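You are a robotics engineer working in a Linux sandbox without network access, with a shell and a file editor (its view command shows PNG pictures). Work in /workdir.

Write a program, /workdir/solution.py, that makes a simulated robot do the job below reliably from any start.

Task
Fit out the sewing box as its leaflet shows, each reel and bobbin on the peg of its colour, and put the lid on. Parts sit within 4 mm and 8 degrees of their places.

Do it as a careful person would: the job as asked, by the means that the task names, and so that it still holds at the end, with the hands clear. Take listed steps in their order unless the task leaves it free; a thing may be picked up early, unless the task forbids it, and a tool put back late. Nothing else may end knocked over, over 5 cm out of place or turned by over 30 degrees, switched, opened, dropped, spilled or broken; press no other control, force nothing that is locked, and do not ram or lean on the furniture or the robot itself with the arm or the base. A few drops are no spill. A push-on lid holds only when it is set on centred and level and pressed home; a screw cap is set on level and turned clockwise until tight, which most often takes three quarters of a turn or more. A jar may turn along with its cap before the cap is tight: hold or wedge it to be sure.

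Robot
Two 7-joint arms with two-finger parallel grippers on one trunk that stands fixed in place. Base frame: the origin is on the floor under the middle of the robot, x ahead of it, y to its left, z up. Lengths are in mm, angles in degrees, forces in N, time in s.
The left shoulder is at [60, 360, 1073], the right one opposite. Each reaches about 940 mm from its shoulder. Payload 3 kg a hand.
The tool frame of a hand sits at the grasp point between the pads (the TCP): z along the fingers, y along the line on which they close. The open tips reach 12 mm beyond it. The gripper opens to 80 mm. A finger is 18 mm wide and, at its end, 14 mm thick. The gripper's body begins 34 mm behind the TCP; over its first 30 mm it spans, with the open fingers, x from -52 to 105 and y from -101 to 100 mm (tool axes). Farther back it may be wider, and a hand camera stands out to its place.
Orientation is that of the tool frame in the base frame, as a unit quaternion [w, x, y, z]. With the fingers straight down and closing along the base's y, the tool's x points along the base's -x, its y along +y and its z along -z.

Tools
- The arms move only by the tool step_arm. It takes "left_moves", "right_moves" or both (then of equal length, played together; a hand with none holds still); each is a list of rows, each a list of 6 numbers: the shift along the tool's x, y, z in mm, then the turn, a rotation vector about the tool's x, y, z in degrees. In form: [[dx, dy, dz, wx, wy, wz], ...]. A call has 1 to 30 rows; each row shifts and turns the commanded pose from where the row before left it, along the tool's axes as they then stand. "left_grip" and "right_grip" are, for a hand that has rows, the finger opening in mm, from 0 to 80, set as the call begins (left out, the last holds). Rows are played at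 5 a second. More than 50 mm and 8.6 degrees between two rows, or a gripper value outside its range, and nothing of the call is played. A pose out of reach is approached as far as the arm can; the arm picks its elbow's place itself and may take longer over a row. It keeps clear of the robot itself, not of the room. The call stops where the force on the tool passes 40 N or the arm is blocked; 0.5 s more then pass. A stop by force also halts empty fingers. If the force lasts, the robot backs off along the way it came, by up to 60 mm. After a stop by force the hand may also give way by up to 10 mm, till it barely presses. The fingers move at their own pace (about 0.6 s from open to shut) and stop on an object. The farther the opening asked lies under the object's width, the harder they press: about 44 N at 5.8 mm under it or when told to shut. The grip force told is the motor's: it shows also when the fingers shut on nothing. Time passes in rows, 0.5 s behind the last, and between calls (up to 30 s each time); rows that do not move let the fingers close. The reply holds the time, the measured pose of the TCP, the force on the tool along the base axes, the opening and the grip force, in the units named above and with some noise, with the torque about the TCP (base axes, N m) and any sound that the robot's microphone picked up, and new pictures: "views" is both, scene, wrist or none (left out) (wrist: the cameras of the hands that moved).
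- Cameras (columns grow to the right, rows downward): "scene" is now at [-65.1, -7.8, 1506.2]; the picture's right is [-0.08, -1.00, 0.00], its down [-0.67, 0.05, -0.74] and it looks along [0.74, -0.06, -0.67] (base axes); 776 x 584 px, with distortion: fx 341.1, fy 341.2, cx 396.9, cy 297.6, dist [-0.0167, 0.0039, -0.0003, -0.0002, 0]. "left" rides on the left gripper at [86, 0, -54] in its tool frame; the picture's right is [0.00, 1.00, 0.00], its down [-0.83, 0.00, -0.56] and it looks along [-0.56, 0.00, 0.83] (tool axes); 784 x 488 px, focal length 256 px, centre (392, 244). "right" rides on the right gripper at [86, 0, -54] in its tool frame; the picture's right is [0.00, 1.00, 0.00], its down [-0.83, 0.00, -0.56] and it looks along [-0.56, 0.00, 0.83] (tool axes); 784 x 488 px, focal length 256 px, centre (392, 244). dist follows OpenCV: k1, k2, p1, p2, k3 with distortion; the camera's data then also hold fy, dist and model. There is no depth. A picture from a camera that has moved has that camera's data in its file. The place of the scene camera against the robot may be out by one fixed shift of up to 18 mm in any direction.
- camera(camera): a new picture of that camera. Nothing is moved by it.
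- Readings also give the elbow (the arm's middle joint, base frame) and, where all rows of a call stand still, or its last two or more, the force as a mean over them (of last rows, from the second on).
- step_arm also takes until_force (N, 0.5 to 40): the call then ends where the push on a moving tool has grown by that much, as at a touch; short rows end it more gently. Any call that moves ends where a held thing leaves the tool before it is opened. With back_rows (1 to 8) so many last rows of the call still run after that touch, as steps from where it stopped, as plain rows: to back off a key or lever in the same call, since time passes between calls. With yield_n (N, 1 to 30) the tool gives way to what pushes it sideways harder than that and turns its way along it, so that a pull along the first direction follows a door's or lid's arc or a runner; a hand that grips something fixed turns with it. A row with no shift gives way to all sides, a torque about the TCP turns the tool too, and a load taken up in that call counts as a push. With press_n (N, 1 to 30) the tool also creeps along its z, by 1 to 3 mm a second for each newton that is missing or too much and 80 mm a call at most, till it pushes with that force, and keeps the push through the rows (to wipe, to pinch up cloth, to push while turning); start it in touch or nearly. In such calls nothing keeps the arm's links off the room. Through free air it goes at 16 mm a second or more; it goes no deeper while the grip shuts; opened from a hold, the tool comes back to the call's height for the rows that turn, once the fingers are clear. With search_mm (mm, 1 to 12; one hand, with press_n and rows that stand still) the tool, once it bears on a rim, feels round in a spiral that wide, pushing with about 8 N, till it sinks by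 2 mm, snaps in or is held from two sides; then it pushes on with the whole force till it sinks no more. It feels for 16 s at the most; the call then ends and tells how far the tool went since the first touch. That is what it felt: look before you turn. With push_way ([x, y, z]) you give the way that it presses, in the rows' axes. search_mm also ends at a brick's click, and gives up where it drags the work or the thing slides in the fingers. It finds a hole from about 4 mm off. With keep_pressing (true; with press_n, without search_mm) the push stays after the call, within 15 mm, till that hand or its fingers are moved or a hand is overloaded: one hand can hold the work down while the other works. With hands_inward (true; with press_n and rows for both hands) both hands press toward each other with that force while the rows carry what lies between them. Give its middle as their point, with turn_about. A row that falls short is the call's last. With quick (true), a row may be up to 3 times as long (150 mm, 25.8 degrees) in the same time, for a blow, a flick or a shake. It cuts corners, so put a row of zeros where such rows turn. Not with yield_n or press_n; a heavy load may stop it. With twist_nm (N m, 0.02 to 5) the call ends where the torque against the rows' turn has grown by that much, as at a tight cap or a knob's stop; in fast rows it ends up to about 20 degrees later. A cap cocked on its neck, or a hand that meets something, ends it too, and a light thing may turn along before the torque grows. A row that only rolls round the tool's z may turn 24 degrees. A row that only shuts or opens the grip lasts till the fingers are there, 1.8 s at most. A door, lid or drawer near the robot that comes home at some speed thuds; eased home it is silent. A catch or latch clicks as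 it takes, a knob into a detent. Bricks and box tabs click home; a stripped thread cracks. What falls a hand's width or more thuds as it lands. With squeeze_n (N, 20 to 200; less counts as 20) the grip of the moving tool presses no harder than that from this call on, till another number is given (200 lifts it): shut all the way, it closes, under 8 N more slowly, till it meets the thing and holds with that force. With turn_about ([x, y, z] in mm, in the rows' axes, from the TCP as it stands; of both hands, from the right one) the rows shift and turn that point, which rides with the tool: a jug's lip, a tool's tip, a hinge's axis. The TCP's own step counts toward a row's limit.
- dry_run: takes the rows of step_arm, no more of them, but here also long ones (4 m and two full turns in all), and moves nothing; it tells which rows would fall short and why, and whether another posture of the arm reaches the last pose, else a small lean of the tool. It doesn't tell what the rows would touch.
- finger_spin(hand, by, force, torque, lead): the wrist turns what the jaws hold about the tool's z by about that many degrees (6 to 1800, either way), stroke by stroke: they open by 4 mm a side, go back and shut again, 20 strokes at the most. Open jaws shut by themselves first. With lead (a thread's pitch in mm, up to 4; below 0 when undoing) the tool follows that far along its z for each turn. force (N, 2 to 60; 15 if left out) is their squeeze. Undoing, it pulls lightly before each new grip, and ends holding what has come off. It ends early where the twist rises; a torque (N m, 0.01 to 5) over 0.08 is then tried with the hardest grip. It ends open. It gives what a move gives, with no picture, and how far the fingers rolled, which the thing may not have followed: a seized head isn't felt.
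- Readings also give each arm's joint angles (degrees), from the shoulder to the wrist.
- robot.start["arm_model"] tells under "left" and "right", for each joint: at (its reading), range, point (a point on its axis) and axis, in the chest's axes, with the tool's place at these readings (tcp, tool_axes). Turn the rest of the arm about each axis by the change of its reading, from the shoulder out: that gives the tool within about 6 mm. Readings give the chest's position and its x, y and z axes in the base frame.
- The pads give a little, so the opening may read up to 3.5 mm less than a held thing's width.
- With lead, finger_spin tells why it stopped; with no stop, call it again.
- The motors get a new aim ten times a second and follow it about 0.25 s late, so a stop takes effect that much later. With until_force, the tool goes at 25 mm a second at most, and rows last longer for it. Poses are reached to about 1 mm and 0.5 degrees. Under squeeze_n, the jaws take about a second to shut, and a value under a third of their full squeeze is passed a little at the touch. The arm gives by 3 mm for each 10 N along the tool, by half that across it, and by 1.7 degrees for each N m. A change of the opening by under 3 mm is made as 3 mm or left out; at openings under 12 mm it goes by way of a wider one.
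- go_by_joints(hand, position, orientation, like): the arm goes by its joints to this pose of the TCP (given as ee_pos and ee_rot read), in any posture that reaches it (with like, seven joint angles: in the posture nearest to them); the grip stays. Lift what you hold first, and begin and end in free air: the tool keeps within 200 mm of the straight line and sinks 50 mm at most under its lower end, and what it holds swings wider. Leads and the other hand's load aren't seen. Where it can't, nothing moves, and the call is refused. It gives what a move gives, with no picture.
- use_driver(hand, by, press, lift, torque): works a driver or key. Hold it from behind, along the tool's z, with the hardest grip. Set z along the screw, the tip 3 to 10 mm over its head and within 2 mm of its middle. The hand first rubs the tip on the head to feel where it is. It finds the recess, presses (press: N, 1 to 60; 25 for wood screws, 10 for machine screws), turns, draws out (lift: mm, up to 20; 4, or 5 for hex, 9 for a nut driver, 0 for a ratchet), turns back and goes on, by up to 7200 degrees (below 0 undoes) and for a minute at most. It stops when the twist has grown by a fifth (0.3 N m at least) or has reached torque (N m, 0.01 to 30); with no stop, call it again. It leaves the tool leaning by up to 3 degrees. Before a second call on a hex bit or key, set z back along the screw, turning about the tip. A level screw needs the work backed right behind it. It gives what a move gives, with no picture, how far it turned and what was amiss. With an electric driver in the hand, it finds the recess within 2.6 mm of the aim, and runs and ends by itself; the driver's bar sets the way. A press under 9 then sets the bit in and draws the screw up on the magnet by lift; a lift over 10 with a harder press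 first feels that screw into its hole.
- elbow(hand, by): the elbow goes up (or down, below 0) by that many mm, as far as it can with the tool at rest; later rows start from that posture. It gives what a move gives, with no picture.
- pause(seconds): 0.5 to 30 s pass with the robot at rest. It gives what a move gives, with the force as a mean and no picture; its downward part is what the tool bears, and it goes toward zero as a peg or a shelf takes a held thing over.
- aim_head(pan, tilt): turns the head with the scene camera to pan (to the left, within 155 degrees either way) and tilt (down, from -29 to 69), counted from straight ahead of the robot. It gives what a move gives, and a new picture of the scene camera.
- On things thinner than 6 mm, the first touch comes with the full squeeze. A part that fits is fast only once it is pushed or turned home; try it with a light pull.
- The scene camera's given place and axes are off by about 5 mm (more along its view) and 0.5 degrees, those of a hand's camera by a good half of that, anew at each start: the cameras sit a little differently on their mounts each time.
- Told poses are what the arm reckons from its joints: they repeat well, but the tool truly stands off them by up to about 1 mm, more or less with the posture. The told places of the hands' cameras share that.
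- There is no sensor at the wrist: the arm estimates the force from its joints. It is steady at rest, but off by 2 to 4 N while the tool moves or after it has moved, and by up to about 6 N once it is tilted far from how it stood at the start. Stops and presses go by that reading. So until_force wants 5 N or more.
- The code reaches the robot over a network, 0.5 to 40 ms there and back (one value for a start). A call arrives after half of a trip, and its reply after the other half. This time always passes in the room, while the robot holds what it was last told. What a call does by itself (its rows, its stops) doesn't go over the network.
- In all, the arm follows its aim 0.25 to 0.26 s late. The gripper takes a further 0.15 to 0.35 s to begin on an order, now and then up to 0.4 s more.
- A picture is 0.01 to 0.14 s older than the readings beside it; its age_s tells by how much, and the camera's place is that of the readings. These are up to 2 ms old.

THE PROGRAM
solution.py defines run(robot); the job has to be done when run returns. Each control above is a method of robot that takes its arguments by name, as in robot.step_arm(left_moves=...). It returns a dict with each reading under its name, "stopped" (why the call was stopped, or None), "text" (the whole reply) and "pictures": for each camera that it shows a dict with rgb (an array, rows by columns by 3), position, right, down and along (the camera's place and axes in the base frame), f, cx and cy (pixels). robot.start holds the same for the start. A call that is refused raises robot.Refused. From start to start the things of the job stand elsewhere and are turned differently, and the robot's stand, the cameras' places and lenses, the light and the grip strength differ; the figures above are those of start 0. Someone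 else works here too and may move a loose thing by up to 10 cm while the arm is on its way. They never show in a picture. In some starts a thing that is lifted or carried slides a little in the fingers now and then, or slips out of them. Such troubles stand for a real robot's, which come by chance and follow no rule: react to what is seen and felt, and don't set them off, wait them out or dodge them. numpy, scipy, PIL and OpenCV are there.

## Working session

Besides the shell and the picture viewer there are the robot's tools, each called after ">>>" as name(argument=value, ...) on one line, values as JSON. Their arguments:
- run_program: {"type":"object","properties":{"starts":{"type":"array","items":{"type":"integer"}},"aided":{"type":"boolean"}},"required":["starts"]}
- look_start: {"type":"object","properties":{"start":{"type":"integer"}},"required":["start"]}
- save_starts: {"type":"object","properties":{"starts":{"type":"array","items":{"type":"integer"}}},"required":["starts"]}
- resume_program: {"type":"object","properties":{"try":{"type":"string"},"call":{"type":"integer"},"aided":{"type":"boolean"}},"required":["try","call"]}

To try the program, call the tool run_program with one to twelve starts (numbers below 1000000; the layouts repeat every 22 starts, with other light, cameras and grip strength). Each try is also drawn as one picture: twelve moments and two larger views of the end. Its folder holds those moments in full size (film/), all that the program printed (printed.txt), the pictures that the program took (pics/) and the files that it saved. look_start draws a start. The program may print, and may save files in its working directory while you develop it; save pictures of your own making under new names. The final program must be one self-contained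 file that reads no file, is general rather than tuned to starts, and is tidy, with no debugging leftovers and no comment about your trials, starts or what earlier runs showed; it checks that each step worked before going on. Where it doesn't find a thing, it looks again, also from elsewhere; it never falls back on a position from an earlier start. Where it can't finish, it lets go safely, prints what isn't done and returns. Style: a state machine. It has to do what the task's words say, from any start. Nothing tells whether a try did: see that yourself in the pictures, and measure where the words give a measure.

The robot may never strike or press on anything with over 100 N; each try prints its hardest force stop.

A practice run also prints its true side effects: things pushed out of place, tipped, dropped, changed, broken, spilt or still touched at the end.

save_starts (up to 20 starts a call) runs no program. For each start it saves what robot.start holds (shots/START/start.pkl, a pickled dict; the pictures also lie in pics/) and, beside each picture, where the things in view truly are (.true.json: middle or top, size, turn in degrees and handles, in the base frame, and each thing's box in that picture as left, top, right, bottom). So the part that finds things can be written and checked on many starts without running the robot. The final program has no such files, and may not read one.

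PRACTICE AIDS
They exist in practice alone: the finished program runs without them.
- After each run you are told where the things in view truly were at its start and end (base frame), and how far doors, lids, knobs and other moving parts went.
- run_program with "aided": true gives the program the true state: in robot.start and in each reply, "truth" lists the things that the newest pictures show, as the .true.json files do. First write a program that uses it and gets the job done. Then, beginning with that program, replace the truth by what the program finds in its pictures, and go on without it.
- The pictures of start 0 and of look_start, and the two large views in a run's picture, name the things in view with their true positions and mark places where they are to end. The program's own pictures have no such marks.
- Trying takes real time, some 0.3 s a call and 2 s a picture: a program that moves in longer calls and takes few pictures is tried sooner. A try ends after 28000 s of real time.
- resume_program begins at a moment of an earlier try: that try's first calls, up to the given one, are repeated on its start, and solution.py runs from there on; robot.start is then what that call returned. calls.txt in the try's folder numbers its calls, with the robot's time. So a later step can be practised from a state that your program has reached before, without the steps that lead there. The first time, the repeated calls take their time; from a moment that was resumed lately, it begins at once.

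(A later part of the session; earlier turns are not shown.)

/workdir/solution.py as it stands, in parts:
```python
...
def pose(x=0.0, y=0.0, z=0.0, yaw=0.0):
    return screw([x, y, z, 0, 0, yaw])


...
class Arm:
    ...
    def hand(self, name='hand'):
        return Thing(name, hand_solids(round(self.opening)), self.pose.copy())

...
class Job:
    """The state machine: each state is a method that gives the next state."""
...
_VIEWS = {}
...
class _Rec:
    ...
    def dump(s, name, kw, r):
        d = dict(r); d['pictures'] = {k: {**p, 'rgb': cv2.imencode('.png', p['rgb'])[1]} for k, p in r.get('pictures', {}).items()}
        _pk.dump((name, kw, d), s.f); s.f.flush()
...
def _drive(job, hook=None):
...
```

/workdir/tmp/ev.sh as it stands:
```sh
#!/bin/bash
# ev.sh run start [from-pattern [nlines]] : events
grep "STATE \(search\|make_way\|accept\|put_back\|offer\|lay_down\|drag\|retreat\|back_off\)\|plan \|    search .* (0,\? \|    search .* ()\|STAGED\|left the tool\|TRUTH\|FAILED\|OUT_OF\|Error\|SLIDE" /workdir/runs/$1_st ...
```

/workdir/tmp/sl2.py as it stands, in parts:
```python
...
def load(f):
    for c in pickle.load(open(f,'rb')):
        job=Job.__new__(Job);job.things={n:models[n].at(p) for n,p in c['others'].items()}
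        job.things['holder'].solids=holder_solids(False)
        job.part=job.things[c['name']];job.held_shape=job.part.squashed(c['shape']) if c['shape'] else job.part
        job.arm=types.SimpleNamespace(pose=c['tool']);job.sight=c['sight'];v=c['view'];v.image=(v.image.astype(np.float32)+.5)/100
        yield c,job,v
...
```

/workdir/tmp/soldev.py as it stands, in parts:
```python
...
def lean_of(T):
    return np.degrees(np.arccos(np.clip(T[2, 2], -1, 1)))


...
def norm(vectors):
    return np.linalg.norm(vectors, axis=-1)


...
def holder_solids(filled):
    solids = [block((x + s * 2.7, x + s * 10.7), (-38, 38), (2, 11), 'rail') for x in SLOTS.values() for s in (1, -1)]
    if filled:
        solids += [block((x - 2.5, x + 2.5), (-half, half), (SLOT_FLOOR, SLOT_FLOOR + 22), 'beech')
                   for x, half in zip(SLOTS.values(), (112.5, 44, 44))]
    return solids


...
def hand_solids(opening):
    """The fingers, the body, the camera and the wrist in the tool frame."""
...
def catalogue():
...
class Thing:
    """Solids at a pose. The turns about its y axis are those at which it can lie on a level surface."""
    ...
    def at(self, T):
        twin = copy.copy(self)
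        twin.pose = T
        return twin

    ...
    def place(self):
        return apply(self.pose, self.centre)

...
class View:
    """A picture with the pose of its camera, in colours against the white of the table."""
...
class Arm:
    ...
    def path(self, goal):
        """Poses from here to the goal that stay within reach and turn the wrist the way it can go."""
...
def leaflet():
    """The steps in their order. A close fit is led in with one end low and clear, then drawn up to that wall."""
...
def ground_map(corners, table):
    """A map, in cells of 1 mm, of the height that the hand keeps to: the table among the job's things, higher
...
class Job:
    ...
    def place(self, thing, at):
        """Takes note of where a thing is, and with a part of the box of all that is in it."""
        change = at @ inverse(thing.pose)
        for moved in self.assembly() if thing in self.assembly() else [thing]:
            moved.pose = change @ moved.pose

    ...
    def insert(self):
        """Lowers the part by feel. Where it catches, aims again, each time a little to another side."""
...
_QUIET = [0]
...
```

```bash
cd /workdir/tmp; for s in 59 60; do echo == $s; ./ev.sh 021 $s . 130 | grep -v "^ *search .*None"; tail -3 ../runs/021_start$s/log.txt | cut -c1-200; done; cat ../runs/021_start59/printed.txt | tail -5
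```

```text
== 59
 #150 r 19 t301 [699.7, -169.5, 832.3]  STAGED
 TRUTH cotton reel [721.0, -169.0, 760.0] 94.0 tilt 90
back_off red reel
search_again red reel
 search red reel () (([681.2, -402. , 739.7]), 0, 0) 0.10 0s
 search red reel ((8.0, 22.0, 30.0, 35.0), (0, 90, 180)) (([720.2, -169.7, 747.7]), 0, 0) 0.55 2s
 search red reel ((8.0, 22.0, 30.0, 35.0), (0, 90, 180)) (([720.1, -169.7, 747.7]), 0, 0) 0.52 3s
 search red reel ((8.0, 22.0, 30.0, 35.0), (0, 90, 180)) (([720.1, -169.8, 747.7]), 0, 0) 0.56 3s
make_way red reel
 plan right cost 0.0 pick [60. -5.] 615 place [60. -5.] 627 hold [0. 0. 52.15] open 10 to [737.03 -186.75 747.72]
back_off red reel
search_again red reel
 search red reel () (([682.6, -402.5, 739.7]), 0, 0) 0.11 0s
 search red reel ((8.0, 22.0, 30.0, 35.0), (0, 90, 180)) (([719.6, -170. , 747.7]), 0, 0) 0.55 3s
 search red reel ((8.0, 22.0, 30.0, 35.0), (0, 90, 180)) (([719.2, -169.8, 747.7]), 0, 0) 0.52 2s
 search red reel ((8.0, 22.0, 30.0, 35.0), (0, 90, 180)) (([719.1, -169.9, 747.7]), -180, 0) 0.59 3s
make_way red reel
 plan right cost 0.1 pick [60. 0.] 602 place [60. 0.] 616 hold [-0. -0. 52.15] open 10 to [738.95 -189.7 747.72]
back_off red reel
search_again red reel
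 search red reel () (([682.8, -402.8, 739.7]), 0, 0) 0.10 0s
 search red reel ((8.0, 22.0, 30.0, 35.0), (0, 90, 180)) (([719.5, -170. , 747.7]), 0, 0) 0.53 2s
 search red reel ((8.0, 22.0, 30.0, 35.0), (0, 90, 180)) (([719.5, -169.9, 747.7]), 0, 0) 0.51 3s
 search red reel ((8.0, 22.0, 30.0, 35.0), (0, 90, 180)) (([722.2, -169.9, 747.7]), 0, 0) 0.56 3s
FAILED red reel not found: red reel
 plan right cost 1.2 fall 1.9 pick [50. 10.] 543 place [60.19 10.] 692 hold [0. 0. 28.] open 34 to rack
 #306 r 14 t650 [723.4, -239.2, 815.1]  STAGED
 TRUTH cotton reel [716.0, -269.0, 752.0] 175.0 tilt 90
back_off yellow reel
search_again yellow reel
 search yellow reel () (([713.8, -287. , 752.]), 85, 90) 0.88 1s
make_way yellow reel
 plan right cost 2.8 pick [85.09 -10.] 594 place [-0. -10.] 584 hold [-4.5 0. 24.] open 34 to [614.46 -111.73 751.98]
 TRUTH cotton reel [716.0, -269.0, 752.0] 174.0 tilt 90
 plan right cost 14.2 fall 12.0 pick [-179.58 30.] 654 place [130.13 -60.] 695 hold [7. 0. 24.] open 34 to rack
accept yellow reel
 plan right cost 0.3 fall 0.5 pick [40. 0.] 559 place [60.17 0.] 697 hold [0. 0. 28.] open 34 to rack
 #369 r 20 t771 [713.5, -400.9, 817.4]  STAGED
back_off green reel
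search_again green reel
 search green reel () (([714.8, -395.9, 739.7]), 0, 0) 0.93 0s
 plan right cost 0.6 fall 0.5 pick [-20. 0.] 576 place [60.21 0.] 697 hold [0. 0. 28.] open 34 to rack
accept green reel
 plan right cost 0.3 fall 0.5 pick [40. 0.] 551 place [70.01 0.] 689 hold [0. 0. 28.] open 34 to rack
 #408 r 14 t842 [782.1, -220.3, 859.9]  STAGED
 TRUTH cotton reel [752.0, -181.0, 760.0] 6.0 tilt 90
back_off blue reel
search_again blue reel
 search blue reel () (([792.2, -630.2, 752.]), 180, 90) 0.39 0s
 search blue reel ((8.0, 22.0, 30.0, 35.0), (0, 90, 180)) (([749.7, -163.7, 760.]), 96, 90) 0.69 2s
make_way blue reel
 plan right cost 0.1 pick [68. -10.] 657 place [68. -10.] 563 hold [0. 0. 24.] open 62 to [623.54 -111.38 739.72]
make_way blue reel
FAILED blue reel no grip takes the blue reel to its place
 plan right cost 1.5 fall 0.8 pick [40. 5.] 494 place [50.21 5.] 700 hold [0. 0. 15.5] open 30 to rack
 #448 r 23 t935 [712.5, -285.8, 814.5]  STAGED
back_off yellow bobbin
search_again yellow bobbin
 search yellow bobbin () (([713.3, -279.5, 739.7]), 0, 0) 0.99 0s
 plan right cost 1.4 fall 0.8 pick [50. 5.] 569 place [50.2 5.] 700 hold [0. 0. 15.5] open 30 to rack
  #474 r 6 {'right_grip': 30.0} t980 [810.2, -79.3, 813.2] F [-1.0, -0.6, 2.1] o 29.6  
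  #475 r 7  t984 [811.0, -78.8, 842.9] F [0.5, -0.4, 0.1] o 29.6  
  #476 r 3 {'right_grip': 80.0} t986 [811.5, -78.4, 887.9] F [-2.2, 0.8, 1.0] o 79.9  
== 60
 #139 r 21 t282 [809.3, 35.6, 877.2]  STAGED
back_off red reel
search_again red reel
 search red reel () (([641.4, -207.9, 740.6]), 0, 0) 0.10 0s
 search red reel ((8.0, 22.0, 30.0, 35.0), (0, 90, 180)) (([797.1, 36.4, 770.6]), 0, 0) 0.55 1s
 plan left cost 6.5 pick [-90. 19.84] 701 place [-70.01 20.] 688 hold [0. 0. 32.] open 34 to rack
 TRUTH cotton reel [813.0, 55.0, 873.0] 108.0 tilt 1
accept red reel
 plan left cost 8.4 fall 13.8 pick [-0. 15.] 646 place [-59.86 15.] 703 hold [0. 0. 28.] open 34 to rack
 #181 l 16 t364 [733.3, -42.3, 822.8]  STAGED
 TRUTH cotton reel [731.0, -13.0, 760.0] 1.0 tilt 90
back_off yellow reel
search_again yellow reel
 search yellow reel () (([633.8, -293.9, 776.8]), 0, 180) 0.15 0s
 search yellow reel ((8.0, 22.0, 30.0, 35.0), (0, 90, 180)) (([731.7, 5.1, 760.9]), -90, 90) 0.91 2s
make_way yellow reel
FAILED yellow reel no grip takes the yellow reel to its place
 plan right cost 1.8 fall 2.4 pick [40. 15.] 543 place [60.04 15.] 696 hold [0. 0. 28.] open 34 to rack
 #200 r 19 t413 [759.0, -224.1, 827.6]  STAGED
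back_off green reel
search_again green reel
 search green reel () (([759.5, -217.3, 740.6]), 0, 0) 0.93 0s
 plan right cost 2.0 fall 2.4 pick [20. 15.] 590 place [60.02 15.] 697 hold [0. 0. 28.] open 34 to rack
 TRUTH cotton reel [813.0, -42.0, 872.0] 110.0 tilt 1
accept green reel
 plan right cost 1.7 fall 1.9 pick [60. 10.] 541 place [69.9 10.] 701 hold [0. 0. 28.] open 34 to rack
 #240 r 12 t483 [718.6, -175.9, 816.9]  STAGED
back_off blue reel
search_again blue reel
 search blue reel () (([712.4, -184.2, 740.6]), 0, 0) 0.81 1s
 plan right cost 2.6 pick [110. 15.] 602 place [70.01 15.] 691 hold [0. 0. 32.] open 34 to rack
 TRUTH cotton reel [731.0, -12.0, 760.0] 1.0 tilt 90
accept blue reel
 plan left cost 3.2 fall 1.3 pick [140. -25.] 700 place [-139.9 -25.] 694 hold [0. 0. 17.] open 30 to rack
 #282 l 20 t568 [732.2, -92.1, 825.2]  STAGED
back_off red bobbin
search_again red bobbin
 search red bobbin () (([865.9, 97.3, 740.6]), 0, 0) 0.04 0s
 search red bobbin () (([647.5, -632.4, 740.6]), 0, 0) 0.43 0s
 search red bobbin () (([645.1, -629.6, 740.6]), 0, 0) 0.38 1s
FAILED red bobbin not found: red bobbin
 plan right cost 2.4 fall 2.0 pick [130. 15.] 651 place [60.32 15.] 695 hold [0. 0. 15.5] open 30 to rack
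 #339 r 18 t694 [776.4, -103.6, 845.9]  STAGED
 TRUTH plastic bobbin [743.0, -110.0, 758.0] 98.0 tilt 90
back_off green bobbin
search_again green bobbin
 search green bobbin ((8.0, 22.0, 30.0, 35.0), (0, 90, 180)) (([748. , -111.9, 748.6]), 0, 0) 0.59 0s
make_way green bobbin
 plan right cost 0.0 pick [60. -5.] 601 place [80. -5.] 606 hold [0. 0. 15.] open 28 to [633.65 -9.76 740.64]
make_way green bobbin
FAILED green bobbin no grip takes the green bobbin to its place
 plan right cost 1.5 fall 1.4 pick [50. 10.] 606 place [60.35 10.] 696 hold [0. 0. 15.5] open 30 to rack
 #378 r 16 t768 [796.9, -160.6, 836.8]  STAGED
back_off blue bobbin
search_again blue bobbin
 search blue bobbin () (([798.1, -153.9, 740.6]), 0, 0) 0.99 0s
 plan right cost 1.7 fall 1.4 pick [90. 10.] 680 place [60.32 10.] 696 hold [0. 0. 15.5] open 30 to rack
accept blue bobbin
 plan right cost 0.9 pick [50. 5.] 685 place [70.23 5.] 701 hold [0. 0. 42.] open 26 to rack
 #418 r 12 t838 [822.9, -176.9, 830.5]  STAGED
 TRUTH needle case [788.0, -176.0, 748.0] -111.0 tilt 90
back_off needle case
search_again needle case
 search needle case () (([813.8, -186.7, 748.7]), 159, 90) 0.95 1s
make_way needle case
 plan right cost 0.4 pick [90. 0.] 669 place [90. 0.] 623 hold [-24.04 -0. 27.85] open 10 to [765.82 -186.71 748.68]
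drag needle case
 TRUTH needle case [760.0, -174.0, 748.0] -111.0 tilt 90
make_way needle case
 plan right cost 0.0 pick [60. -5.] 643 place [60. -5.] 636 hold [-24.04 0. 27.85] open 10 to [766.32 -187.29 748.68]
drag needle case
 TRUTH needle case [743.0, -174.0, 748.0] -111.0 tilt 90
make_way needle case
 plan right cost 8.3 pick [-20.98 -15.] 664 place [180. -15.] 590 hold [9.5 0. 36.] open 26 to [595.8 50.18 748.68]
 TRUTH needle case [742.0, -175.0, 748.0] -113.0 tilt 89
make_way needle case
 plan left cost 18.8 pick [179.79 30.] 672 place [-120.21 -60.] 680 hold [9.5 0. 36.] open 26 to [613.65 -59.82 740.64]
 TRUTH needle case [624.0, 49.0, 749.0] 90.0 tilt 90
 plan right cost 1.0 fall 0.5 pick [69.79 10.] 525 place [80.3 10.] 697 hold [0. 0. 42.] open 26 to rack
accept needle case
 plan left cost 2.6 fall 0.9 pick [-80. 10.] 584 place [-89.56 10.] 706 hold [0. 0. 15.] open 28 to rack
 #534 l 13 t1109 [731.0, 43.5, 825.0]  STAGED
back_off thimble
search_again thimble
 search thimble () (([635. , -321. , 750.2]), 90, 90) 0.07 0s
 search thimble ((8.0, 22.0, 30.0, 35.0), (0, 90, 180)) (([726.7, 40.9, 770.6]), 0, 180) 0.70 2s
make_way thimble
 plan left cost 1.5 pick [-10. -10.] 690 place [-10. -10.] 694 hold [-0. 0. -19.] open 10 to [742.73 68.64 770.64]
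drag thimble
 TRUTH brass thimble [728.0, 43.0, 760.0] 140.0 tilt 2
search_again thimble
 search thimble ((8.0, 22.0, 30.0, 35.0), (0, 90, 180)) (([731.8, 47.8, 758.2]), 65, 90) 0.88 2s
make_way thimble
 plan left cost 0.1 pick [-60. -10.] 687 place [-60. -10.] 692 hold [-25.55 0. 11.] open 10 to [743.1 59.12 758.19]
drag thimble
 TRUTH brass thimble [743.0, 66.0, 757.0] 159.0 tilt 90
make_way thimble
FAILED thimble no grip takes the thimble to its place
 plan right cost 4.8 fall 15.9 pick [50. 10.] 691 place [60.26 10.] 696 hold [0. 0. 28.] open 63 to box
 #583 r 24 t1229 [791.8, -119.8, 858.9]  STAGED
 TRUTH felt pincushion [844.0, -198.0, 765.0] 140.0 tilt 118
back_off pincushion
search_again pincushion
 search pincushion () (([848. , -196.9, 776.1]), 0, 180) 0.51 1s
 search pincushion ((8.0, 22.0, 30.0, 35.0), (0, 90, 180)) (([845.7, -195.3, 784.1]), 0, 180) 0.51 3s
 search pincushion () (([847.1, -196.2, 740.6]), 0, 0) 0.54 2s
 search pincushion ((8.0, 22.0, 30.0, 35.0), (0, 90, 180)) (([845.9, -195.5, 784.1]), 0, 180) 0.50 3s
 search pincushion () (([847.3, -196. , 740.6]), -180, 0) 0.55 2s
 search pincushion ((8.0, 22.0, 30.0, 35.0), (0, 90, 180)) (([846.2, -196.1, 748.6]), -180, 0) 0.48 16s
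FAILED pincushion not found: pincushion
 plan right cost 4.9 fall 18.5 pick [68. 0.] 684 place [60.12 0.] 686 hold [0. 0. 24.] open 62 to box
 #641 r 16 t1379 [743.1, -9.6, 860.5]  STAGED
 TRUTH round tape measure [747.0, -15.0, 769.0] -80.0 tilt 30
back_off tape measure
search_again tape measure
 search tape measure ((8.0, 22.0, 30.0, 35.0), (0, 90, 180)) (([744.9, -18. , 795.7]), 0, 180) 0.42 2s
make_way tape measure
FAILED tape measure no grip takes the tape measure to its place
 plan right cost 9.5 fall 19.3 pick [180. -25.] 710 place [120.16 -25.] 649 hold [0. 0. 29.] open 64 to box
 #660 r 17 t1431 [795.8, -122.9, 911.1]  STAGED
back_off button tin
search_again button tin
 search button tin () (([788.6, -196.5, 740.6]), 0, 0) 0.84 1s
 plan right cost 6.4 fall 19.1 pick [-50. -20.] 701 place [110.18 -20.] 660 hold [0. 0. 29.] open 64 to box
STATE finish lid
  #727 l 21 {'left_grip': 80.0} t1577 [649.8, 429.6, 1020.5] F [-0.8, 1.1, -1.1] o 79.7  
END 9 {'red reel': 2, 'yellow reel': 2, 'green reel': 2, 'blue reel': 2, 'green bobbin': 3, 'blue bobbin': 2, 'needle case': 6, ('needle case', 'needle case'): 4, 'thimble': 4, ('thimble', 'thimble'):
```

```bash
cd /workdir/runs; for f in 01[2-9]_start*/log.txt 021*/log.txt; do grep -H -B4 "left the tool" $f | grep -v STAGED | awk -v f=$f '/left the tool/{print f; print p2; print p1; print $0} {p2=p1; p1=$0}' | sed "s/.*log.txt[-:]//; s/  */ /g" | cut -c1-150; done | head -60; free -m; ls 021_start59; tail -2 021_start59/calls.txt | cut -c1-200
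```

```text
012_start37/log.txt
 #200 r 5 t387 [689.3, -469.6, 784.4] F [0.2, -0.1, -2.1] o 23.8 
 #201 r 2 t388 [689.0, -469.8, 793.1] F [0.3, -0.9, -1.7] o 23.8 
 #202 r 21 t389 [715.8, -398.8, 817.2] F [-0.3, -2.5, -0.5] o 0.0 STOP stopped in row 6 (right hand): the held thing left the tool; 
015_start28/log.txt
 #787 l 5 t1682 [807.7, 296.7, 826.0] F [-0.6, 3.0, -6.5] o 22.9 
 #788 l 2 t1683 [807.8, 296.6, 832.8] F [-1.5, 2.8, -5.2] o 22.9 
 #789 l 19 t1685 [794.4, 193.2, 897.8] F [-0.8, 2.7, -1.7] o 0.0 STOP stopped in row 8 (left hand): the held thing left the tool; 
016_start43/log.txt
 #108 r 5 t218 [626.6, -26.7, 808.1] F [0.7, 2.5, -2.2] o 13.9 
 #109 r 4 t219 [626.6, -27.3, 839.3] F [-1.0, 1.2, -0.7] o 13.9 
 #110 r 11 t221 [738.8, -16.2, 845.1] F [-0.8, 1.3, 0.1] o 0.0 STOP stopped in row 7 (right hand): the held thing left the tool; 
016_start51/log.txt
 #84 l 5 t168 [646.3, 275.4, 779.6] F [0.5, 1.6, -1.0] o 4.7 
 #85 l 2 t169 [646.4, 275.6, 783.6] F [1.4, 1.5, 0.1] o 4.7 
 #86 l 26 t172 [677.9, 163.2, 819.8] F [1.2, 0.5, 0.6] o 0.0 STOP stopped in row 10 (left hand): the held thing left the tool; 
017_start49/log.txt
 #315 r 5 t604 [825.9, -355.7, 797.7] F [0.7, -1.6, 0.4] o 15.2 
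 #316 r 4 t605 [826.1, -356.1, 831.7] F [1.5, -1.6, 0.0] o 15.2 
 #317 r 15 t608 [813.5, -157.9, 839.3] F [0.8, -0.5, 0.7] o 0.0 STOP stopped in row 11 (right hand): the held thing left the tool 
               total        used        free      shared  buff/cache   available
Mem:            3984         359        3613          13         240        3624
Swap:              0           0           0
calls.pkl
calls.txt
film
film.png
log.txt
pics
printed.txt
solution.py
485 984.1 s step_arm
486 985.9 s step_arm
```

```bash
cd /workdir/tmp; for s in 61 62; do echo == $s; ./ev.sh 021 $s . 150 | grep -v "^ *search .*None\|back_off\|search_again\|plan .*to rack" | sed 's/((8.0, 22.0, 30.0, 35.0), (0, 90, 180))/L/' | cut -c1-110; tail -1 ../runs/021_start$s/log.txt | cut -c1-100; done
```

```text
== 61
 #139 r 20 t275 [790.6, 1.3, 867.1]  STAGED
 TRUTH cotton reel [746.0, -16.0, 760.0] 126.0 tilt 90
 search red reel () (([599.3, -168.8, 740.1]), 0, 0) 0.08 0s
 search red reel L (([761. , -6.1, 760.3]), -144, 90) 0.95 1s
make_way red reel
 plan right cost 0.1 pick [80. -5.] 694 place [80. -5.] 688 hold [-28.26 -0. 18.08] open 10 to [750.63 -0.08 7
drag red reel
 TRUTH cotton reel [738.0, -14.0, 760.0] -54.0 tilt 90
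make_way red reel
 plan right cost 16.2 pick [36.69 10.] 647 place [180. 10.] 621 hold [9.5 0. 16.] open 29 to [614.72 -9.63 752
 TRUTH cotton reel [737.0, -12.0, 761.0] -54.0 tilt 90
 SLIDE [-1.22 0.19 0.89 -0.07 2.11 -0.06] 0.77 > 0.72
 #194 l 5 {'until_force': 10} t396 [797.9, 60.1, 863.1] F [0.8, 1.9, 1.3] o 23.8 OUT_OF_REACH
retreat red reel
put_back red reel
 TRUTH cotton reel [632.0, -11.0, 801.0] 90.0 tilt 90
 #221 l 5 {'until_force': 10} t442 [798.1, 60.0, 878.0] F [0.2, 0.2, -2.2] o 23.9 OUT_OF_REACH
retreat red reel
 TRUTH cotton reel [807.0, 54.0, 922.0] -13.0 tilt 1
put_back red reel
 TRUTH cotton reel [808.0, 54.0, 937.0] -13.0 tilt 1
 #249 l 5 {'until_force': 10} t487 [799.7, 58.1, 865.7] F [-1.9, -0.6, -1.6] o 24.1 OUT_OF_REACH
retreat red reel
put_back red reel
 TRUTH cotton reel [632.0, -11.0, 801.0] 88.0 tilt 90
 #276 l 5 {'until_force': 10} t534 [800.2, 59.0, 855.1] F [0.0, 1.8, -0.3] o 24.1 OUT_OF_REACH
retreat red reel
 TRUTH cotton reel [807.0, 56.0, 898.0] -13.0 tilt 1
put_back red reel
 TRUTH cotton reel [807.0, 56.0, 912.0] -13.0 tilt 1
accept red reel
 #325 r 13 t628 [779.4, -59.8, 854.9]  STAGED
 search yellow reel () (([751.6, -377.8, 776.2]), 0, 180) 0.08 0s
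 search yellow reel L (([761.5, -54.5, 782.3]), 175, 90) 0.57 2s
make_way yellow reel
 plan right cost 5.2 pick [-4.83 -0.] 696 place [90. 0.] 593 hold [-4.5 0. 16.] open 34 to [632.79 -26.86 752.
 search yellow reel () (([750.3, -366.1, 740.1]), 0, 0) 0.08 0s
 search yellow reel L (([779.1, -56.9, 770.1]), 0, 0) 0.97 2s
accept yellow reel
 #380 r 18 t746 [790.9, -57.0, 876.1]  STAGED
 search green reel () (([630.8, -181.5, 740.1]), 0, 0) 0.06 0s
 search green reel L (([821.9, -59.3, 774.3]), 180, 90) 0.47 1s
 search green reel L (([796.2, -59.1, 770.1]), 0, 0) 0.54 2s
 TRUTH cotton reel [801.0, -58.0, 780.0] 84.0 tilt 1
accept green reel
 #442 r 11 t865 [797.8, -87.6, 871.9]  STAGED
 search blue reel () (([641.1, -308.5, 740.1]), 0, 0) 0.11 0s
 search blue reel L (([795. , -85.9, 770.1]), -180, 0) 0.43 1s
 TRUTH cotton reel [806.0, -73.0, 872.0] 168.0 tilt 1
accept blue reel
 #485 l 20 t952 [796.5, 40.1, 864.8]  STAGED
 search red bobbin () (([857.8, 0.8, 740.1]), 0, 0) 0.23 0s
 search red bobbin () (([647.9, -632.7, 740.1]), 0, 0) 0.37 0s
 search red bobbin () (([646.8, -630.8, 752.2]), 0, 180) 0.38 1s
FAILED red bobbin not found: red bobbin
make_way yellow bobbin
 plan right cost 0.0 pick [50. -10.] 610 place [80. -10.] 614 hold [0. 0. 42.] open 26 to [632.79 -8.86 740.06
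make_way yellow bobbin
FAILED yellow bobbin no grip takes the yellow bobbin to its place
 #562 r 15 t1120 [756.0, -89.8, 842.5]  STAGED
FAILED green bobbin not found: green bobbin
 #619 r 20 t1241 [676.5, -292.1, 790.5]  STAGED
 search blue bobbin () (([671.8, -302.3, 740.1]), 0, 0) 0.99 0s
accept blue bobbin
 #658 r 14 t1310 [688.0, -40.0, 852.0]  STAGED
 TRUTH needle case [575.0, -129.0, 748.0] -125.0 tilt 90
 search needle case () (([596.7, -144.1, 748.1]), 144, 90) 0.68 1s
make_way needle case
 plan right cost 4.3 pick [143.94 -10.] 472 place [-0. -10.] 622 hold [-7. 0. 36.] open 26 to [594.94 -9.04 74
 TRUTH needle case [575.0, -129.0, 763.0] -125.0 tilt 90
STATE choose needle case
== 62
 #132 r 20 t258 [741.4, -201.8, 818.7]  STAGED
 search red reel () (([742.8, -199.4, 741.]), 0, 0) 0.95 0s
accept red reel
 #175 l 15 t343 [789.2, -6.5, 869.3]  STAGED
 TRUTH cotton reel [728.0, -24.0, 760.0] -157.0 tilt 90
 search yellow reel L (([735.2, -41.3, 761.3]), 112, 90) 0.85 2s
make_way yellow reel
 plan left cost 0.2 pick [-80. -0.] 687 place [-80. -0.] 683 hold [-28.26 -0. 18.07] open 10 to [739.38 -25.81
drag yellow reel
 TRUTH cotton reel [729.0, -17.0, 760.0] -158.0 tilt 90
make_way yellow reel
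 plan right cost 0.2 pick [70. 0.] 668 place [70. 0.] 680 hold [-28.26 -0. 18.07] open 10 to [745.08 -25.3 761
drag yellow reel
 TRUTH cotton reel [735.0, -12.0, 760.0] -158.0 tilt 90
make_way yellow reel
FAILED yellow reel no grip takes the yellow reel to its place
 #217 r 21 t458 [722.9, -273.4, 838.5]  STAGED
 search green reel () (([722.5, -277.5, 741.]), 0, 0) 0.95 0s
accept green reel
 #257 r 10 t528 [785.9, -124.0, 838.7]  STAGED
 TRUTH cotton reel [733.0, -151.0, 752.0] -5.0 tilt 90
 search blue reel () (([735.1, -132.8, 753.3]), -95, 90) 0.87 1s
 TRUTH cotton reel [735.0, -11.0, 760.0] -158.0 tilt 90
accept blue reel
 search red bobbin () (([576.6, -304. , 741.]), 0, 0) 0.99 0s
 #316 l 23 t652 [648.7, -189.8, 801.9]  STAGED
 search red bobbin () (([652.4, -187.2, 741.]), 0, 0) 0.99 0s
 TRUTH plastic bobbin [808.0, 55.0, 810.0] 112.0 tilt 1
accept red bobbin
 #363 r 16 t744 [680.1, -184.8, 799.4]  STAGED
 search green bobbin () (([680.8, -182.7, 741.]), 0, 0) 1.00 0s
accept green bobbin
 #403 r 15 t812 [701.0, -237.3, 792.9]  STAGED
 search blue bobbin () (([702.2, -233.5, 741.]), 0, 0) 0.99 0s
accept blue bobbin
 #442 r 16 t881 [774.2, -194.1, 827.7]  STAGED
 TRUTH needle case [746.0, -201.0, 748.0] 109.0 tilt 90
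 search needle case () (([774.6, -191. , 749.]), -161, 90) 0.69 1s
 TRUTH needle case [746.0, -201.0, 748.0] 110.0 tilt 90
accept needle case
 #485 r 23 t964 [796.7, -156.9, 842.2]  STAGED
 search thimble () (([796.5, -146.2, 741.]), 0, 0) 0.99 1s
make_way thimble
 plan right cost 11.4 pick [90. 20.] 674 place [80. 20.] 559 hold [0. 0. 17.] open 28 to [633.38 -7.89 740.99]
accept thimble
 plan right cost 5.0 fall 15.9 pick [150. -10.] 695 place [169.92 -10.] 696 hold [0. 0. 28.] open 63 to box
 #550 r 24 t1100 [846.5, -278.7, 803.1]  STAGED
 search pincushion () (([846.5, -278.6, 741.]), 0, 0) 0.94 1s
 plan right cost 4.7 fall 15.9 pick [50. 10.] 687 place [69.87 10.] 693 hold [0. 0. 28.] open 63 to box
 TRUTH felt pincushion [736.0, 69.0, 834.0] -103.0 tilt 1
accept pincushion
 plan right cost 4.3 fall 14.2 pick [16. 5.] 634 place [29.88 5.] 664 hold [0. 0. 24.] open 62 to box
 #589 r 14 t1174 [759.8, -136.3, 814.6]  STAGED
 TRUTH round tape measure [758.0, -213.0, 750.0] 97.0 tilt 180
 search tape measure () (([758. , -212.1, 761.1]), 0, 180) 0.89 1s
make_way tape measure
FAILED tape measure no grip takes the tape measure to its place
 plan right cost 5.5 fall 16.2 pick [170. -25.] 693 place [119.91 -25.] 643 hold [0. 0. 29.] open 64 to box
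 #608 r 16 t1223 [746.6, -95.1, 851.4]  STAGED
 search button tin () (([740.2, -106.9, 768.1]), 130, 90) 0.53 1s
 search button tin L (([738.8, -104.3, 776.1]), 131, 90) 0.70 2s
make_way button tin
 plan right cost 0.2 pick [70. -0.] 635 place [70. -0.] 642 hold [-43.99 -2.53 19.78] open 10 to [743.98 -97.5
drag button tin
 search button tin () (([724.8, -84.7, 768.1]), -49, 90) 0.58 1s
 search button tin L (([739.8, -104.8, 776.1]), 129, 90) 0.70 2s
make_way button tin
 plan right cost 0.2 pick [70. 0.] 635 place [70. 0.] 643 hold [-43.98 -2.71 19.79] open 10 to [744.65 -96.87 
drag button tin
 search button tin () (([724.4, -84.5, 768.1]), -49, 90) 0.58 1s
 search button tin L (([739.7, -104.1, 776.1]), 130, 90) 0.68 3s
make_way button tin
 plan right cost 0.2 pick [70. 0.] 635 place [70. 0.] 642 hold [-44.01 -2.43 20.14] open 10 to [744.41 -96.65 
drag button tin
 search button tin () (([724.7, -84.7, 768.1]), 131, 90) 0.58 1s
 search button tin L (([739.5, -104.4, 776.1]), 129, 90) 0.70 2s
make_way button tin
 plan right cost 0.2 pick [70. -0.] 635 place [70. -0.] 642 hold [-44.11 -0.6 20.01] open 10 to [744.28 -96.7 
drag button tin
 search button tin () (([724.6, -84.4, 768.1]), -49, 90) 0.58 1s
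 search button tin L (([739.7, -104.4, 776.1]), -50, 90) 0.70 3s
make_way button tin
 plan right cost 0.2 pick [70. -0.] 635 place [70. -0.] 642 hold [44.1 0.81 19.86] open 10 to [744.32 -96.66 7
drag button tin
 search button tin () (([724.5, -84.7, 768.1]), -49, 90) 0.58 1s
 search button tin L (([739.5, -104.6, 776.1]), -51, 90) 0.70 2s
make_way button tin
 plan right cost 0.2 pick [70. -0.] 635 place [70. -0.] 642 hold [44.05 1.87 19.92] open 10 to [744.59 -96.77 
drag button tin
 search button tin () (([723.7, -85. , 768.1]), -49, 90) 0.59 1s
 search button tin L (([739. , -105. , 776.1]), 129, 90) 0.70 2s
make_way button tin
 plan right cost 0.2 pick [70. 0.] 634 place [70. 0.] 642 hold [-44.1 -1.04 20.11] open 10 to [743.87 -97.16 7
drag button tin
 search button tin () (([724.8, -84.5, 768.1]), -50, 90) 0.58 1s
 search button tin L (([739.6, -104.8, 776.1]), -51, 90) 0.71 2s
make_way button tin
 plan right cost 0.2 pick [70. 0.] 635 place [70. 0.] 642 hold [-44.11 -0.89 20.25] open 10 to [744.43 -96.7 7
END 13 {'red reel': 2, 'yellow reel': 4, ('yellow reel', 'yellow reel'): 2, 'green reel': 2, 'blue r
```

```bash
cd /workdir/runs; df -h /workdir /tmp | cat; du -sh . 021*; for s in 59 60 61 62; do ls 021_start$s/pics | wc -l; stat -c '%y %n' 021_start$s/log.txt 021_start$s/film.png 021_start$s/solution.py; done; cat /sys/fs/cgroup/memory.events /sys/fs/cgroup/memory.max /sys/fs/cgroup/memory.peak 2>/dev/null; dmesg 2>/dev/null | tail -5; ps aux --sort=-rss | head -5 | cut -c1-200; tail -3 021_start61/log.txt | cut -c1-150
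```

```text
Filesystem      Size  Used Avail Use% Mounted on
/dev/vda        252G  7.2G   74G   9% /
/dev/vda        252G  7.2G   74G   9% /
5.3G	.
316
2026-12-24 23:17:02.731699225 +0000 021_start59/log.txt
1970-01-01 00:00:00.000000000 +0000 021_start59/film.png
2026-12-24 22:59:15.828403587 +0000 021_start59/solution.py
442
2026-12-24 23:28:07.695727272 +0000 021_start60/log.txt
1970-01-01 00:00:00.000000000 +0000 021_start60/film.png
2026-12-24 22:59:17.125916595 +0000 021_start60/solution.py
422
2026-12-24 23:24:02.519716931 +0000 021_start61/log.txt
1970-01-01 00:00:00.000000000 +0000 021_start61/film.png
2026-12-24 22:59:16.960374506 +0000 021_start61/solution.py
480
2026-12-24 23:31:49.727736637 +0000 021_start62/log.txt
1970-01-01 00:00:00.000000000 +0000 021_start62/film.png
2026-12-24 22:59:14.204917615 +0000 021_start62/solution.py
USER       PID %CPU %MEM    VSZ   RSS TTY      STAT START   TIME COMMAND
root         1  0.4  0.3  66200 14196 ?        S<Ll 16:01   2:01 /process_api --firecracker-init --addr 0.0.0.0:2024 --max-ws-buffer-size 32768 --block-local-connections --log-vsock-port 5002 --contro
agent    17663  0.0  0.1   7112  4228 ?        R    23:35   0:00 ps aux --sort=-rss
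agent      444  0.0  0.0   6188  3660 ?        Ss   16:01   0:00 bash /dev/fd/3
    fit needle case [688] sup 0.62 at [595.34 -10.14 748.1 ] d [ 0.4 -1.1  0. ] [ 0.   -0.    0.25]
    fit needle case [688] sup 0.61 at [595.33 -10.12 748.1 ] d [ 0.39 -1.08  0.  ] [-0.    0.    0.22]
STATE choose needle case
```

```bash
cd /workdir/tmp; mkdir -p snaps; cat > snap.py <<'EOF'
import sys,pickle,importlib.util,numpy as np,cv2
run,start=sys.argv[1:3]; d=f'/workdir/runs/{run}_start{start}'
spec=importlib.util.spec_from_file_location('m',d+'/solution.py'); m=importlib.util.module_from_spec(spec); sys.modules['m']=m; spec.loader.exec_module(m)
def calls(d):
    f=open(d+'/calls.pkl','rb');C=[]
    while True:
        try: C.append(pickle.load(f))
        except (EOFError,pickle.UnpicklingError): return C
def unpack(r):
    r=dict(r);r['pictures']={k:{**p,'rgb':cv2.imdecode(p['rgb'],1)} for k,p in r['pictures'].items()};return r
class Done(Exception): pass
class Fake:
    replay=True
    class Refused(Exception): pass
    def __init__(s): s.C=calls(d);s.start=unpack(s.C[0][2]);s.n=0
    def __getattr__(s,name):
        def call(**kw):
            if s.n+1>=len(s.C): raise Done
            n,k,r=s.C[s.n+1]
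            if name=='go_by_joints' and (n!=name or k['position']!=kw['position']): raise s.Refused()
            if n!=name or set(k)!=set(kw): print('DIVERGED',s.n);raise Done
            s.n+=1
            return unpack(r)
        return call
R=Fake(); job=m.Job(R); orig=m.Job.search_again
def search_again(self):
    m._VIEWS.clear(); n0=R.n
    S=dict(name=self.part.name,things={k:t.pose.copy() for k,t in self.things.items()},fitted=list(self.fitted),table=self.table,extent=self.extent,box_start=self.box_start,call=n0,arm=self.arm.side)
    try: return orig(self)
    finally:
        S['views']=[]; S['truth']={}
        for k,v in sorted(m._VIEWS.items()):
            r=R.C[k][2]; p=next(iter(r['pictures'].values())); side=next(iter(r['pictures']))
            S['views'].append((p,v.camera,v.hand.pose,round(r[side+'_opening']),k))
            for t in r.get('truth',[]): S['truth'][(t['name'],*np.round(np.array(t['centre'])/8))]=t
        S['truth']=list(S['truth'].values()); S['found']=self.things[S['name']].pose.copy()
        if len(S['views'])>=3: pickle.dump(S,open(f'snaps/{run}_{start}_{n0:03d}.pkl','wb'))
        m._VIEWS.clear()
m.Job.search_again=search_again
try: m._drive(job,m._stage if getattr(m,'_CFG',None) else None) if hasattr(m,'_stage') else m._drive(job)
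except Done: pass
print(run,start,R.n,len(R.C))
EOF
cat > snapall.sh <<'EOF'
for a in "$@"; do echo ${a/:/ }; done | xargs -P2 -L1 env OMP_NUM_THREADS=1 OPENBLAS_NUM_THREADS=1 python snap.py
EOF
timeout 570 bash snapall.sh 021:59 021:60 021:61 021:62 018:53 018:54 018:55 018:56 018:57 018:58 016:43 016:51 015:28 2>&1 | tail -30; ls snaps | wc -l
```

```text
021 59 476 477
021 60 727 728
021 61 688 689
Stopped, no grip takes the long divider to its place. Not done: long divider, first short divider, second short divider, rack, red reel, yellow reel, green reel, blue reel, red bobbin, yellow bobbin, green bobbin, blue bobbin, needle case, thimble, pincushion, tape measure, button tin, lid.
018 53 50 51
Stopped, no grip takes the long divider to its place. Not done: long divider, first short divider, second short divider, rack, red reel, yellow reel, green reel, blue reel, red bobbin, yellow bobbin, green bobbin, blue bobbin, needle case, thimble, pincushion, tape measure, button tin, lid.
018 54 50 51
018 55 380 381
Stopped, no grip takes the long divider to its place. Not done: long divider, first short divider, second short divider, rack, red reel, yellow reel, green reel, blue reel, red bobbin, yellow bobbin, green bobbin, blue bobbin, needle case, thimble, pincushion, tape measure, button tin, lid.
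018 56 48 49
021 62 794 795
Stopped, no grip takes the long divider to its place. Not done: long divider, first short divider, second short divider, rack, red reel, yellow reel, green reel, blue reel, red bobbin, yellow bobbin, green bobbin, blue bobbin, needle case, thimble, pincushion, tape measure, button tin, lid.
018 58 95 96
018 57 396 397
Traceback (most recent call last):
  File "/workdir/tmp/snap.py", line 40, in <module>
    try: m._drive(job,m._stage if getattr(m,'_CFG',None) else None) if hasattr(m,'_stage') else m._drive(job)
                                                                                                ~~~~~~~~^^^^^
  File "/workdir/runs/016_start51/solution.py", line 1465, in _drive
    state = job.advance(state)
  File "/workdir/runs/016_start51/solution.py", line 1399, in advance
    return state()
  File "/workdir/runs/016_start51/solution.py", line 1214, in make_way
    for part in (wanted, *[self.room_to_draw()[1]] * wanted.upright, *near):
                          ~~~~~~~~~~~~~~~~~~~~~~~~~^~~~~~~~~~~~~~~~
TypeError: can't multiply sequence by non-int of type 'numpy.bool'
Stopped, not found: rack. Not done: rack, red reel, yellow reel, green reel, blue reel, red bobbin, yellow bobbin, green bobbin, blue bobbin, needle case, thimble, pincushion, tape measure, button tin, lid.
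016 43 157 158
84
```

```bash
cd /workdir/tmp; cat dev.py | head -50; cat > sn.py <<'EOF'
import sys,pickle,glob,time
sys.path.insert(0,'/workdir/tmp')
import soldev
from soldev import *
from dev import draw,sheet
soldev._QUIET[0]=1
MODELS={name: Thing(name, solids) for name, solids in catalogue().items()}
KIND={'reel':'cotton reel','bobbin':'plastic bobbin','thimble':'brass thimble','case':'needle case','pincushion':'felt pincushion','measure':'round tape measure','rack':'peg rack'}
def load(key,nv=99):
    S=pickle.load(open(f'/workdir/tmp/snaps/{key}.pkl','rb'))
    job=Job.__new__(Job); job.models=MODELS; job.steps=leaflet(); job.table=S['table']; job.fitted=S['fitted']; job.lifted={S['name']}; job.tries=collections.Counter()
    job.things={k:MODELS[k].at(T.copy()) for k,T in S['things'].items() if k in MODELS}; job.things['holder'].solids=holder_solids(False)
    job.extent=S['extent']; job.box_start=S['box_start']; job.ground=ground_map(job.extent,job.table); job.levels=[job.table]; job.part=job.things[S['name']]; job.hold=None; job.offered=None
    views=[]
    for p,cam,hp,o,k in S['views'][:nv]:
        v=View({**p,'rgb':cv2.imdecode(p['rgb'],1)},cam,Thing('hand',hand_solids(o),hp)); v.k=k; views.append(v)
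    name=S['name']; kind=KIND.get(name.split()[-1]) or ('long divider' if name.startswith('long') else 'short divider' if 'short' in name else None)
    c=[t for t in S['truth'] if t['name']==kind]
    same=[t for k,t in job.things.items() if k!=name and (k.split()[-1]==name.split()[-1]) and k.startswith('long')==name.startswith('long')]
    c=[t for t in c if min([norm(o.place-t['centre']) for o in same],default=99)>7]
    c.sort(key=lambda t:norm(job.part.place-t['centre']))
    return job,views,(c[0] if c else None),S
def keys(pat='*'): return sorted(f.split('/')[-1][:-4] for f in glob.glob(f'/workdir/tmp/snaps/{pat}.pkl'))
if __name__=='__main__':
    for k in keys():
        job,views,t,S=load(k,0); f=job.part.at(S['found'])
        print(k,S['name'][:14],len(S['views']),'think',job.part.place.round(),'|',t and (t['centre'],t['yaw'],t.get('tilt')),'| err %.0f lean %.0f'%(norm(f.place-t['centre']) if t else -1,lean_of(f.pose)))
EOF
python sn.py | sed 's/\.0//g; s/\. / /g; s/  */ /g; s/\.\]/]/'
```

```text
import sys,pickle,glob,time
sys.path.insert(0,'/workdir/tmp')
from sol import *
import sol
np.set_printoptions(precision=2,suppress=True,linewidth=200)
HS={}
def hs(w):
    w=round(w*2)/2
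    if w not in HS: HS[w]=hand_solids(w)
    return HS[w]
_a=np.radians(34.0)
def told(pic):
    M=np.array([pic['right'],pic['down'],pic['along']]).T;u,s,vt=np.linalg.svd(M)
    T=np.eye(4);T[:3,:3]=u@vt;T[:3,3]=pic['position'];return T
def toolT(rd,h):
    q=rd[h+'_ee_rot'];T=np.eye(4);T[:3,:3]=Rotation.from_quat([*q[1:],q[0]]).as_matrix();T[:3,3]=rd[h+'_ee_pos'];return T
def load(path):
    REC=pickle.load(open(path,'rb'));R,C,m,v,Y=pickle.load(open(path+'.ba','rb'));V=[]
    for k,(tag,h,rd,_,pic) in enumerate(REC):
        T=np.eye(4);T[:3,:3]=R[k];T[:3,3]=C[k]
        w=View(pic,T,Thing('hand',hs(rd[h+'_opening']),toolT(rd,h)))
        w.side=h;w.tag=tag;w.rd=rd;w.k=k;w.told=told(pic);V.append(w)
    return V
def rec(s): return glob.glob(f'/workdir/runs/00[89]_start{s}/rec.pkl')[0]
def draw(view,things,others=(),centre=None,half=None,size=520,spacing=3,gam=.8):
    P=[Outline(view,t,list(others)+list(things),spacing) for t in things]
    px=np.vstack([o.pixels for o in P])
    if centre is None:
        lo,hi=px.min(0),px.max(0);c=(lo+hi)/2;half=half or (hi-lo).max()/2+8
    else: c=view.project(np.array(centre,float))
    S=size/(2*half);g=np.mgrid[:size,:size][::-1].transpose(1,2,0)
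    uv=(c-(g-size/2)/S).astype('f4')
    im=cv2.remap(view.image,uv[...,0],uv[...,1],cv2.INTER_CUBIC)
    im=np.ascontiguousarray((255*np.clip(im/1.25,0,1)**gam).astype('u1')[...,::-1])
    for p in px:
        q=(c-p)*S+size/2;cv2.circle(im,(int(q[0]*4),int(q[1]*4)),5,(255,255,0),-1,cv2.LINE_AA,2)
    cv2.putText(im,str(getattr(view,'k','')),(4,16),0,.55,(0,0,255),2)
    return im
def sheet(ims,cols,out='/workdir/tmp/a.png'):
    ims=list(ims)
    while len(ims)%cols: ims.append(ims[0]*0)
    cv2.imwrite(out,np.vstack([np.hstack(ims[i:i+cols]) for i in range(0,len(ims),cols)]))
def best_views(V,p,n,side=None):
    o=[]
    for v in V:
        if side and v.side!=side: continue
        px=v.project(np.array(p,float))
        if v.shows(px,30) and (px[1]<300 or abs(px[0]-392)<70): o.append((norm(v.camera[:3,3]-p),v.k))
    return [V[k] for d,k in sorted(o)[:n]]
def calib(REC,side):
015_28_505 lid 3 think [821 277 780] | None | err -1 lean 0
015_28_772 lid 3 think [808 295 779] | None | err -1 lean 0
016_43_111 rack 19 think [739 -16 826] | None | err -1 lean 1
016_51_087 second short d 3 think [682 154 809] | None | err -1 lean 90
018_53_043 long divider 3 think [774 2 823] | ([774, -2, 773], 101, 7) | err 79 lean 90
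018_54_043 long divider 3 think [736 157 820] | ([735, 157, 804], -157, 0) | err 222 lean 90
018_55_043 long divider 3 think [764 26 820] | ([765, 18, 775], -92, 8) | err 3 lean 8
018_55_098 first short di 3 think [707 128 804] | ([737, 129, 742], -8, 90) | err 2 lean 90
018_55_147 first short di 3 think [595 -69 743] | ([594, -9, 742], -90, 90) | err 2 lean 90
018_55_195 first short di 3 think [586 -64 743] | ([587, -64, 742], -90, 90) | err 2 lean 90
018_55_216 first short di 3 think [588 -63 743] | ([590, -62, 742], -89, 90) | err 2 lean 90
018_55_237 first short di 3 think [591 -62 743] | ([592, -63, 742], -90, 90) | err 3 lean 90
018_55_258 first short di 3 think [593 -63 743] | ([595, -64, 742], -90, 90) | err 2 lean 90
018_55_278 second short d 3 think [629 248 777] | ([630, 238, 753], -134, 90) | err 310 lean 0
018_55_293 second short d 3 think [544 -57 752] | ([630, 238, 753], -134, 90) | err 669 lean 0
018_55_310 second short d 3 think [ 544 -427 752] | ([630, 238, 753], -134, 90) | err 348 lean 0
018_55_325 second short d 3 think [ 544 -100 752] | ([630, 238, 753], -134, 90) | err 454 lean 90
018_56_041 long divider 3 think [786 6 824] | ([781, 14, 774], -93, 8) | err 92 lean 90
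018_57_044 long divider 3 think [776 25 819] | ([777, 19, 775], -86, 8) | err 3 lean 0
018_57_100 first short di 3 think [657 215 789] | ([658, 197, 751], -48, 56) | err 492 lean 0
018_57_148 second short d 3 think [685 70 830] | ([594, 122, 742], -102, 90) | err 2 lean 90
018_57_195 second short d 3 think [583 28 743] | ([583, 26, 742], -89, 90) | err 1 lean 90
018_57_216 second short d 3 think [583 26 743] | ([583, 26, 742], -89, 90) | err 1 lean 90
018_57_237 second short d 3 think [582 26 743] | ([581, 85, 742], -89, 90) | err 1 lean 90
018_57_284 second short d 3 think [584 27 742] | ([583, 26, 742], -90, 90) | err 1 lean 90
018_57_305 second short d 3 think [583 26 743] | ([582, 25, 742], -90, 90) | err 1 lean 90
018_57_326 second short d 3 think [582 26 743] | ([581, 25, 742], -90, 90) | err 1 lean 90
018_57_347 second short d 3 think [581 25 742] | ([582, 26, 742], -90, 90) | err 1 lean 90
018_57_367 rack 3 think [735 -21 823] | ([726, -17, 795], -90, 7) | err 2 lean 8
018_58_057 long divider 3 think [657 299 754] | ([645, 287, 753], -84, 128) | err 6 lean 0
021_59_151 red reel 19 think [ 700 -170 822] | ([721, -169, 760], 94, 90) | err 6 lean 0
021_59_200 red reel 19 think [ 720 -170 766] | ([721, -169, 760], 94, 90) | err 6 lean 0
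021_59_249 red reel 19 think [ 719 -170 766] | ([721, -169, 760], 94, 90) | err 6 lean 0
021_59_307 yellow reel 3 think [ 724 -239 805] | ([716, -269, 752], 175, 90) | err 1 lean 90
021_59_370 green reel 3 think [ 713 -401 808] | ([715, -396, 758], 84, 0) | err 0 lean 0
021_59_409 blue reel 3 think [ 782 -221 850] | ([752, -181, 760], 6, 90) | err 1 lean 90
021_59_449 yellow bobbin 3 think [ 713 -286 805] | ([714, -279, 746], 103, 0) | err 1 lean 0
021_60_140 red reel 3 think [809 35 867] | ([804, 38, 780], 88, 0) | err 2 lean 1
021_60_182 yellow reel 3 think [733 -42 813] | ([731, -13, 760], 1, 90) | err 1 lean 90
021_60_201 green reel 3 think [ 759 -224 818] | ([759, -217, 758], 71, 0) | err 1 lean 0
021_60_241 blue reel 3 think [ 719 -176 807] | ([712, -184, 758], 105, 0) | err 1 lean 0
021_60_283 red bobbin 19 think [732 -92 814] | ([733, -91, 754], 152, 0) | err 60 lean 0
021_60_340 green bobbin 3 think [ 776 -104 837] | ([743, -110, 758], 98, 90) | err 6 lean 0
021_60_379 blue bobbin 3 think [ 797 -160 827] | ([798, -153, 746], 115, 0) | err 1 lean 0
021_60_419 needle case 3 think [ 823 -176 817] | ([788, -176, 748], -111, 90) | err 1 lean 90
021_60_535 thimble 3 think [731 44 821] | ([728, 43, 759], 142, 0) | err 3 lean 180
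021_60_553 thimble 3 think [743 69 760] | ([736, 58, 757], 157, 90) | err 1 lean 90
021_60_584 pincushion 19 think [ 792 -120 849] | ([844, -198, 765], 140, 118) | err 126 lean 0
021_60_642 tape measure 3 think [742 -9 847] | ([747, -15, 769], -80, 30) | err 1 lean 29
021_60_661 button tin 3 think [ 796 -123 893] | None | err -1 lean 0
021_60_694 button tin 3 think [743 -86 762] | None | err -1 lean 9
021_60_715 lid 3 think [785 141 867] | None | err -1 lean 10
021_61_140 red reel 3 think [790 1 857] | ([746, -16, 760], 126, 90) | err 1 lean 90
021_61_326 yellow reel 3 think [780 -60 845] | ([778, -56, 788], 90, 0) | err 6 lean 90
021_61_337 yellow reel 3 think [784 -58 782] | ([778, -56, 788], 90, 0) | err 1 lean 0
021_61_381 green reel 11 think [792 -57 866] | ([800, -58, 780], 83, 0) | err 2 lean 2
021_61_443 blue reel 3 think [798 -88 862] | ([799, -85, 780], 138, 0) | err 2 lean 1
021_61_486 red bobbin 19 think [797 40 855] | ([798, 41, 804], 81, 0) | err 51 lean 0
021_61_563 green bobbin 19 think [756 -90 833] | ([758, -87, 754], 79, 0) | err 79 lean 0
021_61_620 blue bobbin 3 think [ 676 -292 783] | ([671, -302, 746], 67, 0) | err 1 lean 0
021_61_659 needle case 3 think [688 -40 838] | ([575, -129, 748], -125, 90) | err 2 lean 90
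021_62_133 red reel 3 think [ 741 -202 809] | ([743, -200, 758], 97, 0) | err 1 lean 0
021_62_176 yellow reel 3 think [789 -6 859] | ([728, -24, 760], -157, 90) | err 1 lean 90
021_62_218 green reel 3 think [ 723 -274 829] | ([722, -278, 758], 109, 0) | err 1 lean 0
021_62_258 blue reel 3 think [ 786 -124 829] | ([733, -151, 752], -5, 90) | err 1 lean 90
021_62_294 red bobbin 3 think [ 581 -246 747] | ([576, -305, 746], 97, 0) | err 2 lean 0
021_62_317 red bobbin 3 think [ 649 -190 792] | ([652, -188, 746], 122, 0) | err 1 lean 0
021_62_364 green bobbin 3 think [ 680 -185 790] | ([680, -183, 746], 63, 0) | err 1 lean 0
021_62_404 blue bobbin 3 think [ 701 -237 783] | ([702, -234, 746], 73, 0) | err 1 lean 0
021_62_443 needle case 3 think [ 774 -194 814] | ([746, -201, 748], 109, 90) | err 1 lean 92
021_62_486 thimble 3 think [ 797 -157 834] | ([796, -147, 751], 99, 0) | err 1 lean 0
021_62_551 pincushion 3 think [ 846 -278 792] | ([846, -279, 758], -124, 0) | err 1 lean 0
021_62_590 tape measure 3 think [ 759 -136 800] | ([758, -213, 750], 97, 180) | err 2 lean 180
021_62_609 button tin 3 think [747 -95 836] | None | err -1 lean 82
021_62_626 button tin 3 think [735 -87 775] | None | err -1 lean 82
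021_62_643 button tin 3 think [736 -87 776] | None | err -1 lean 81
021_62_660 button tin 3 think [736 -87 776] | None | err -1 lean 82
021_62_677 button tin 3 think [735 -87 776] | None | err -1 lean 82
021_62_694 button tin 3 think [736 -87 776] | None | err -1 lean 82
021_62_711 button tin 3 think [736 -87 776] | None | err -1 lean 81
021_62_728 button tin 3 think [735 -87 775] | None | err -1 lean 81
021_62_745 button tin 3 think [736 -87 776] | None | err -1 lean 81
021_62_762 button tin 3 think [735 -87 776] | None | err -1 lean 82
021_62_782 lid 3 think [777 46 866] | None | err -1 lean 13
```

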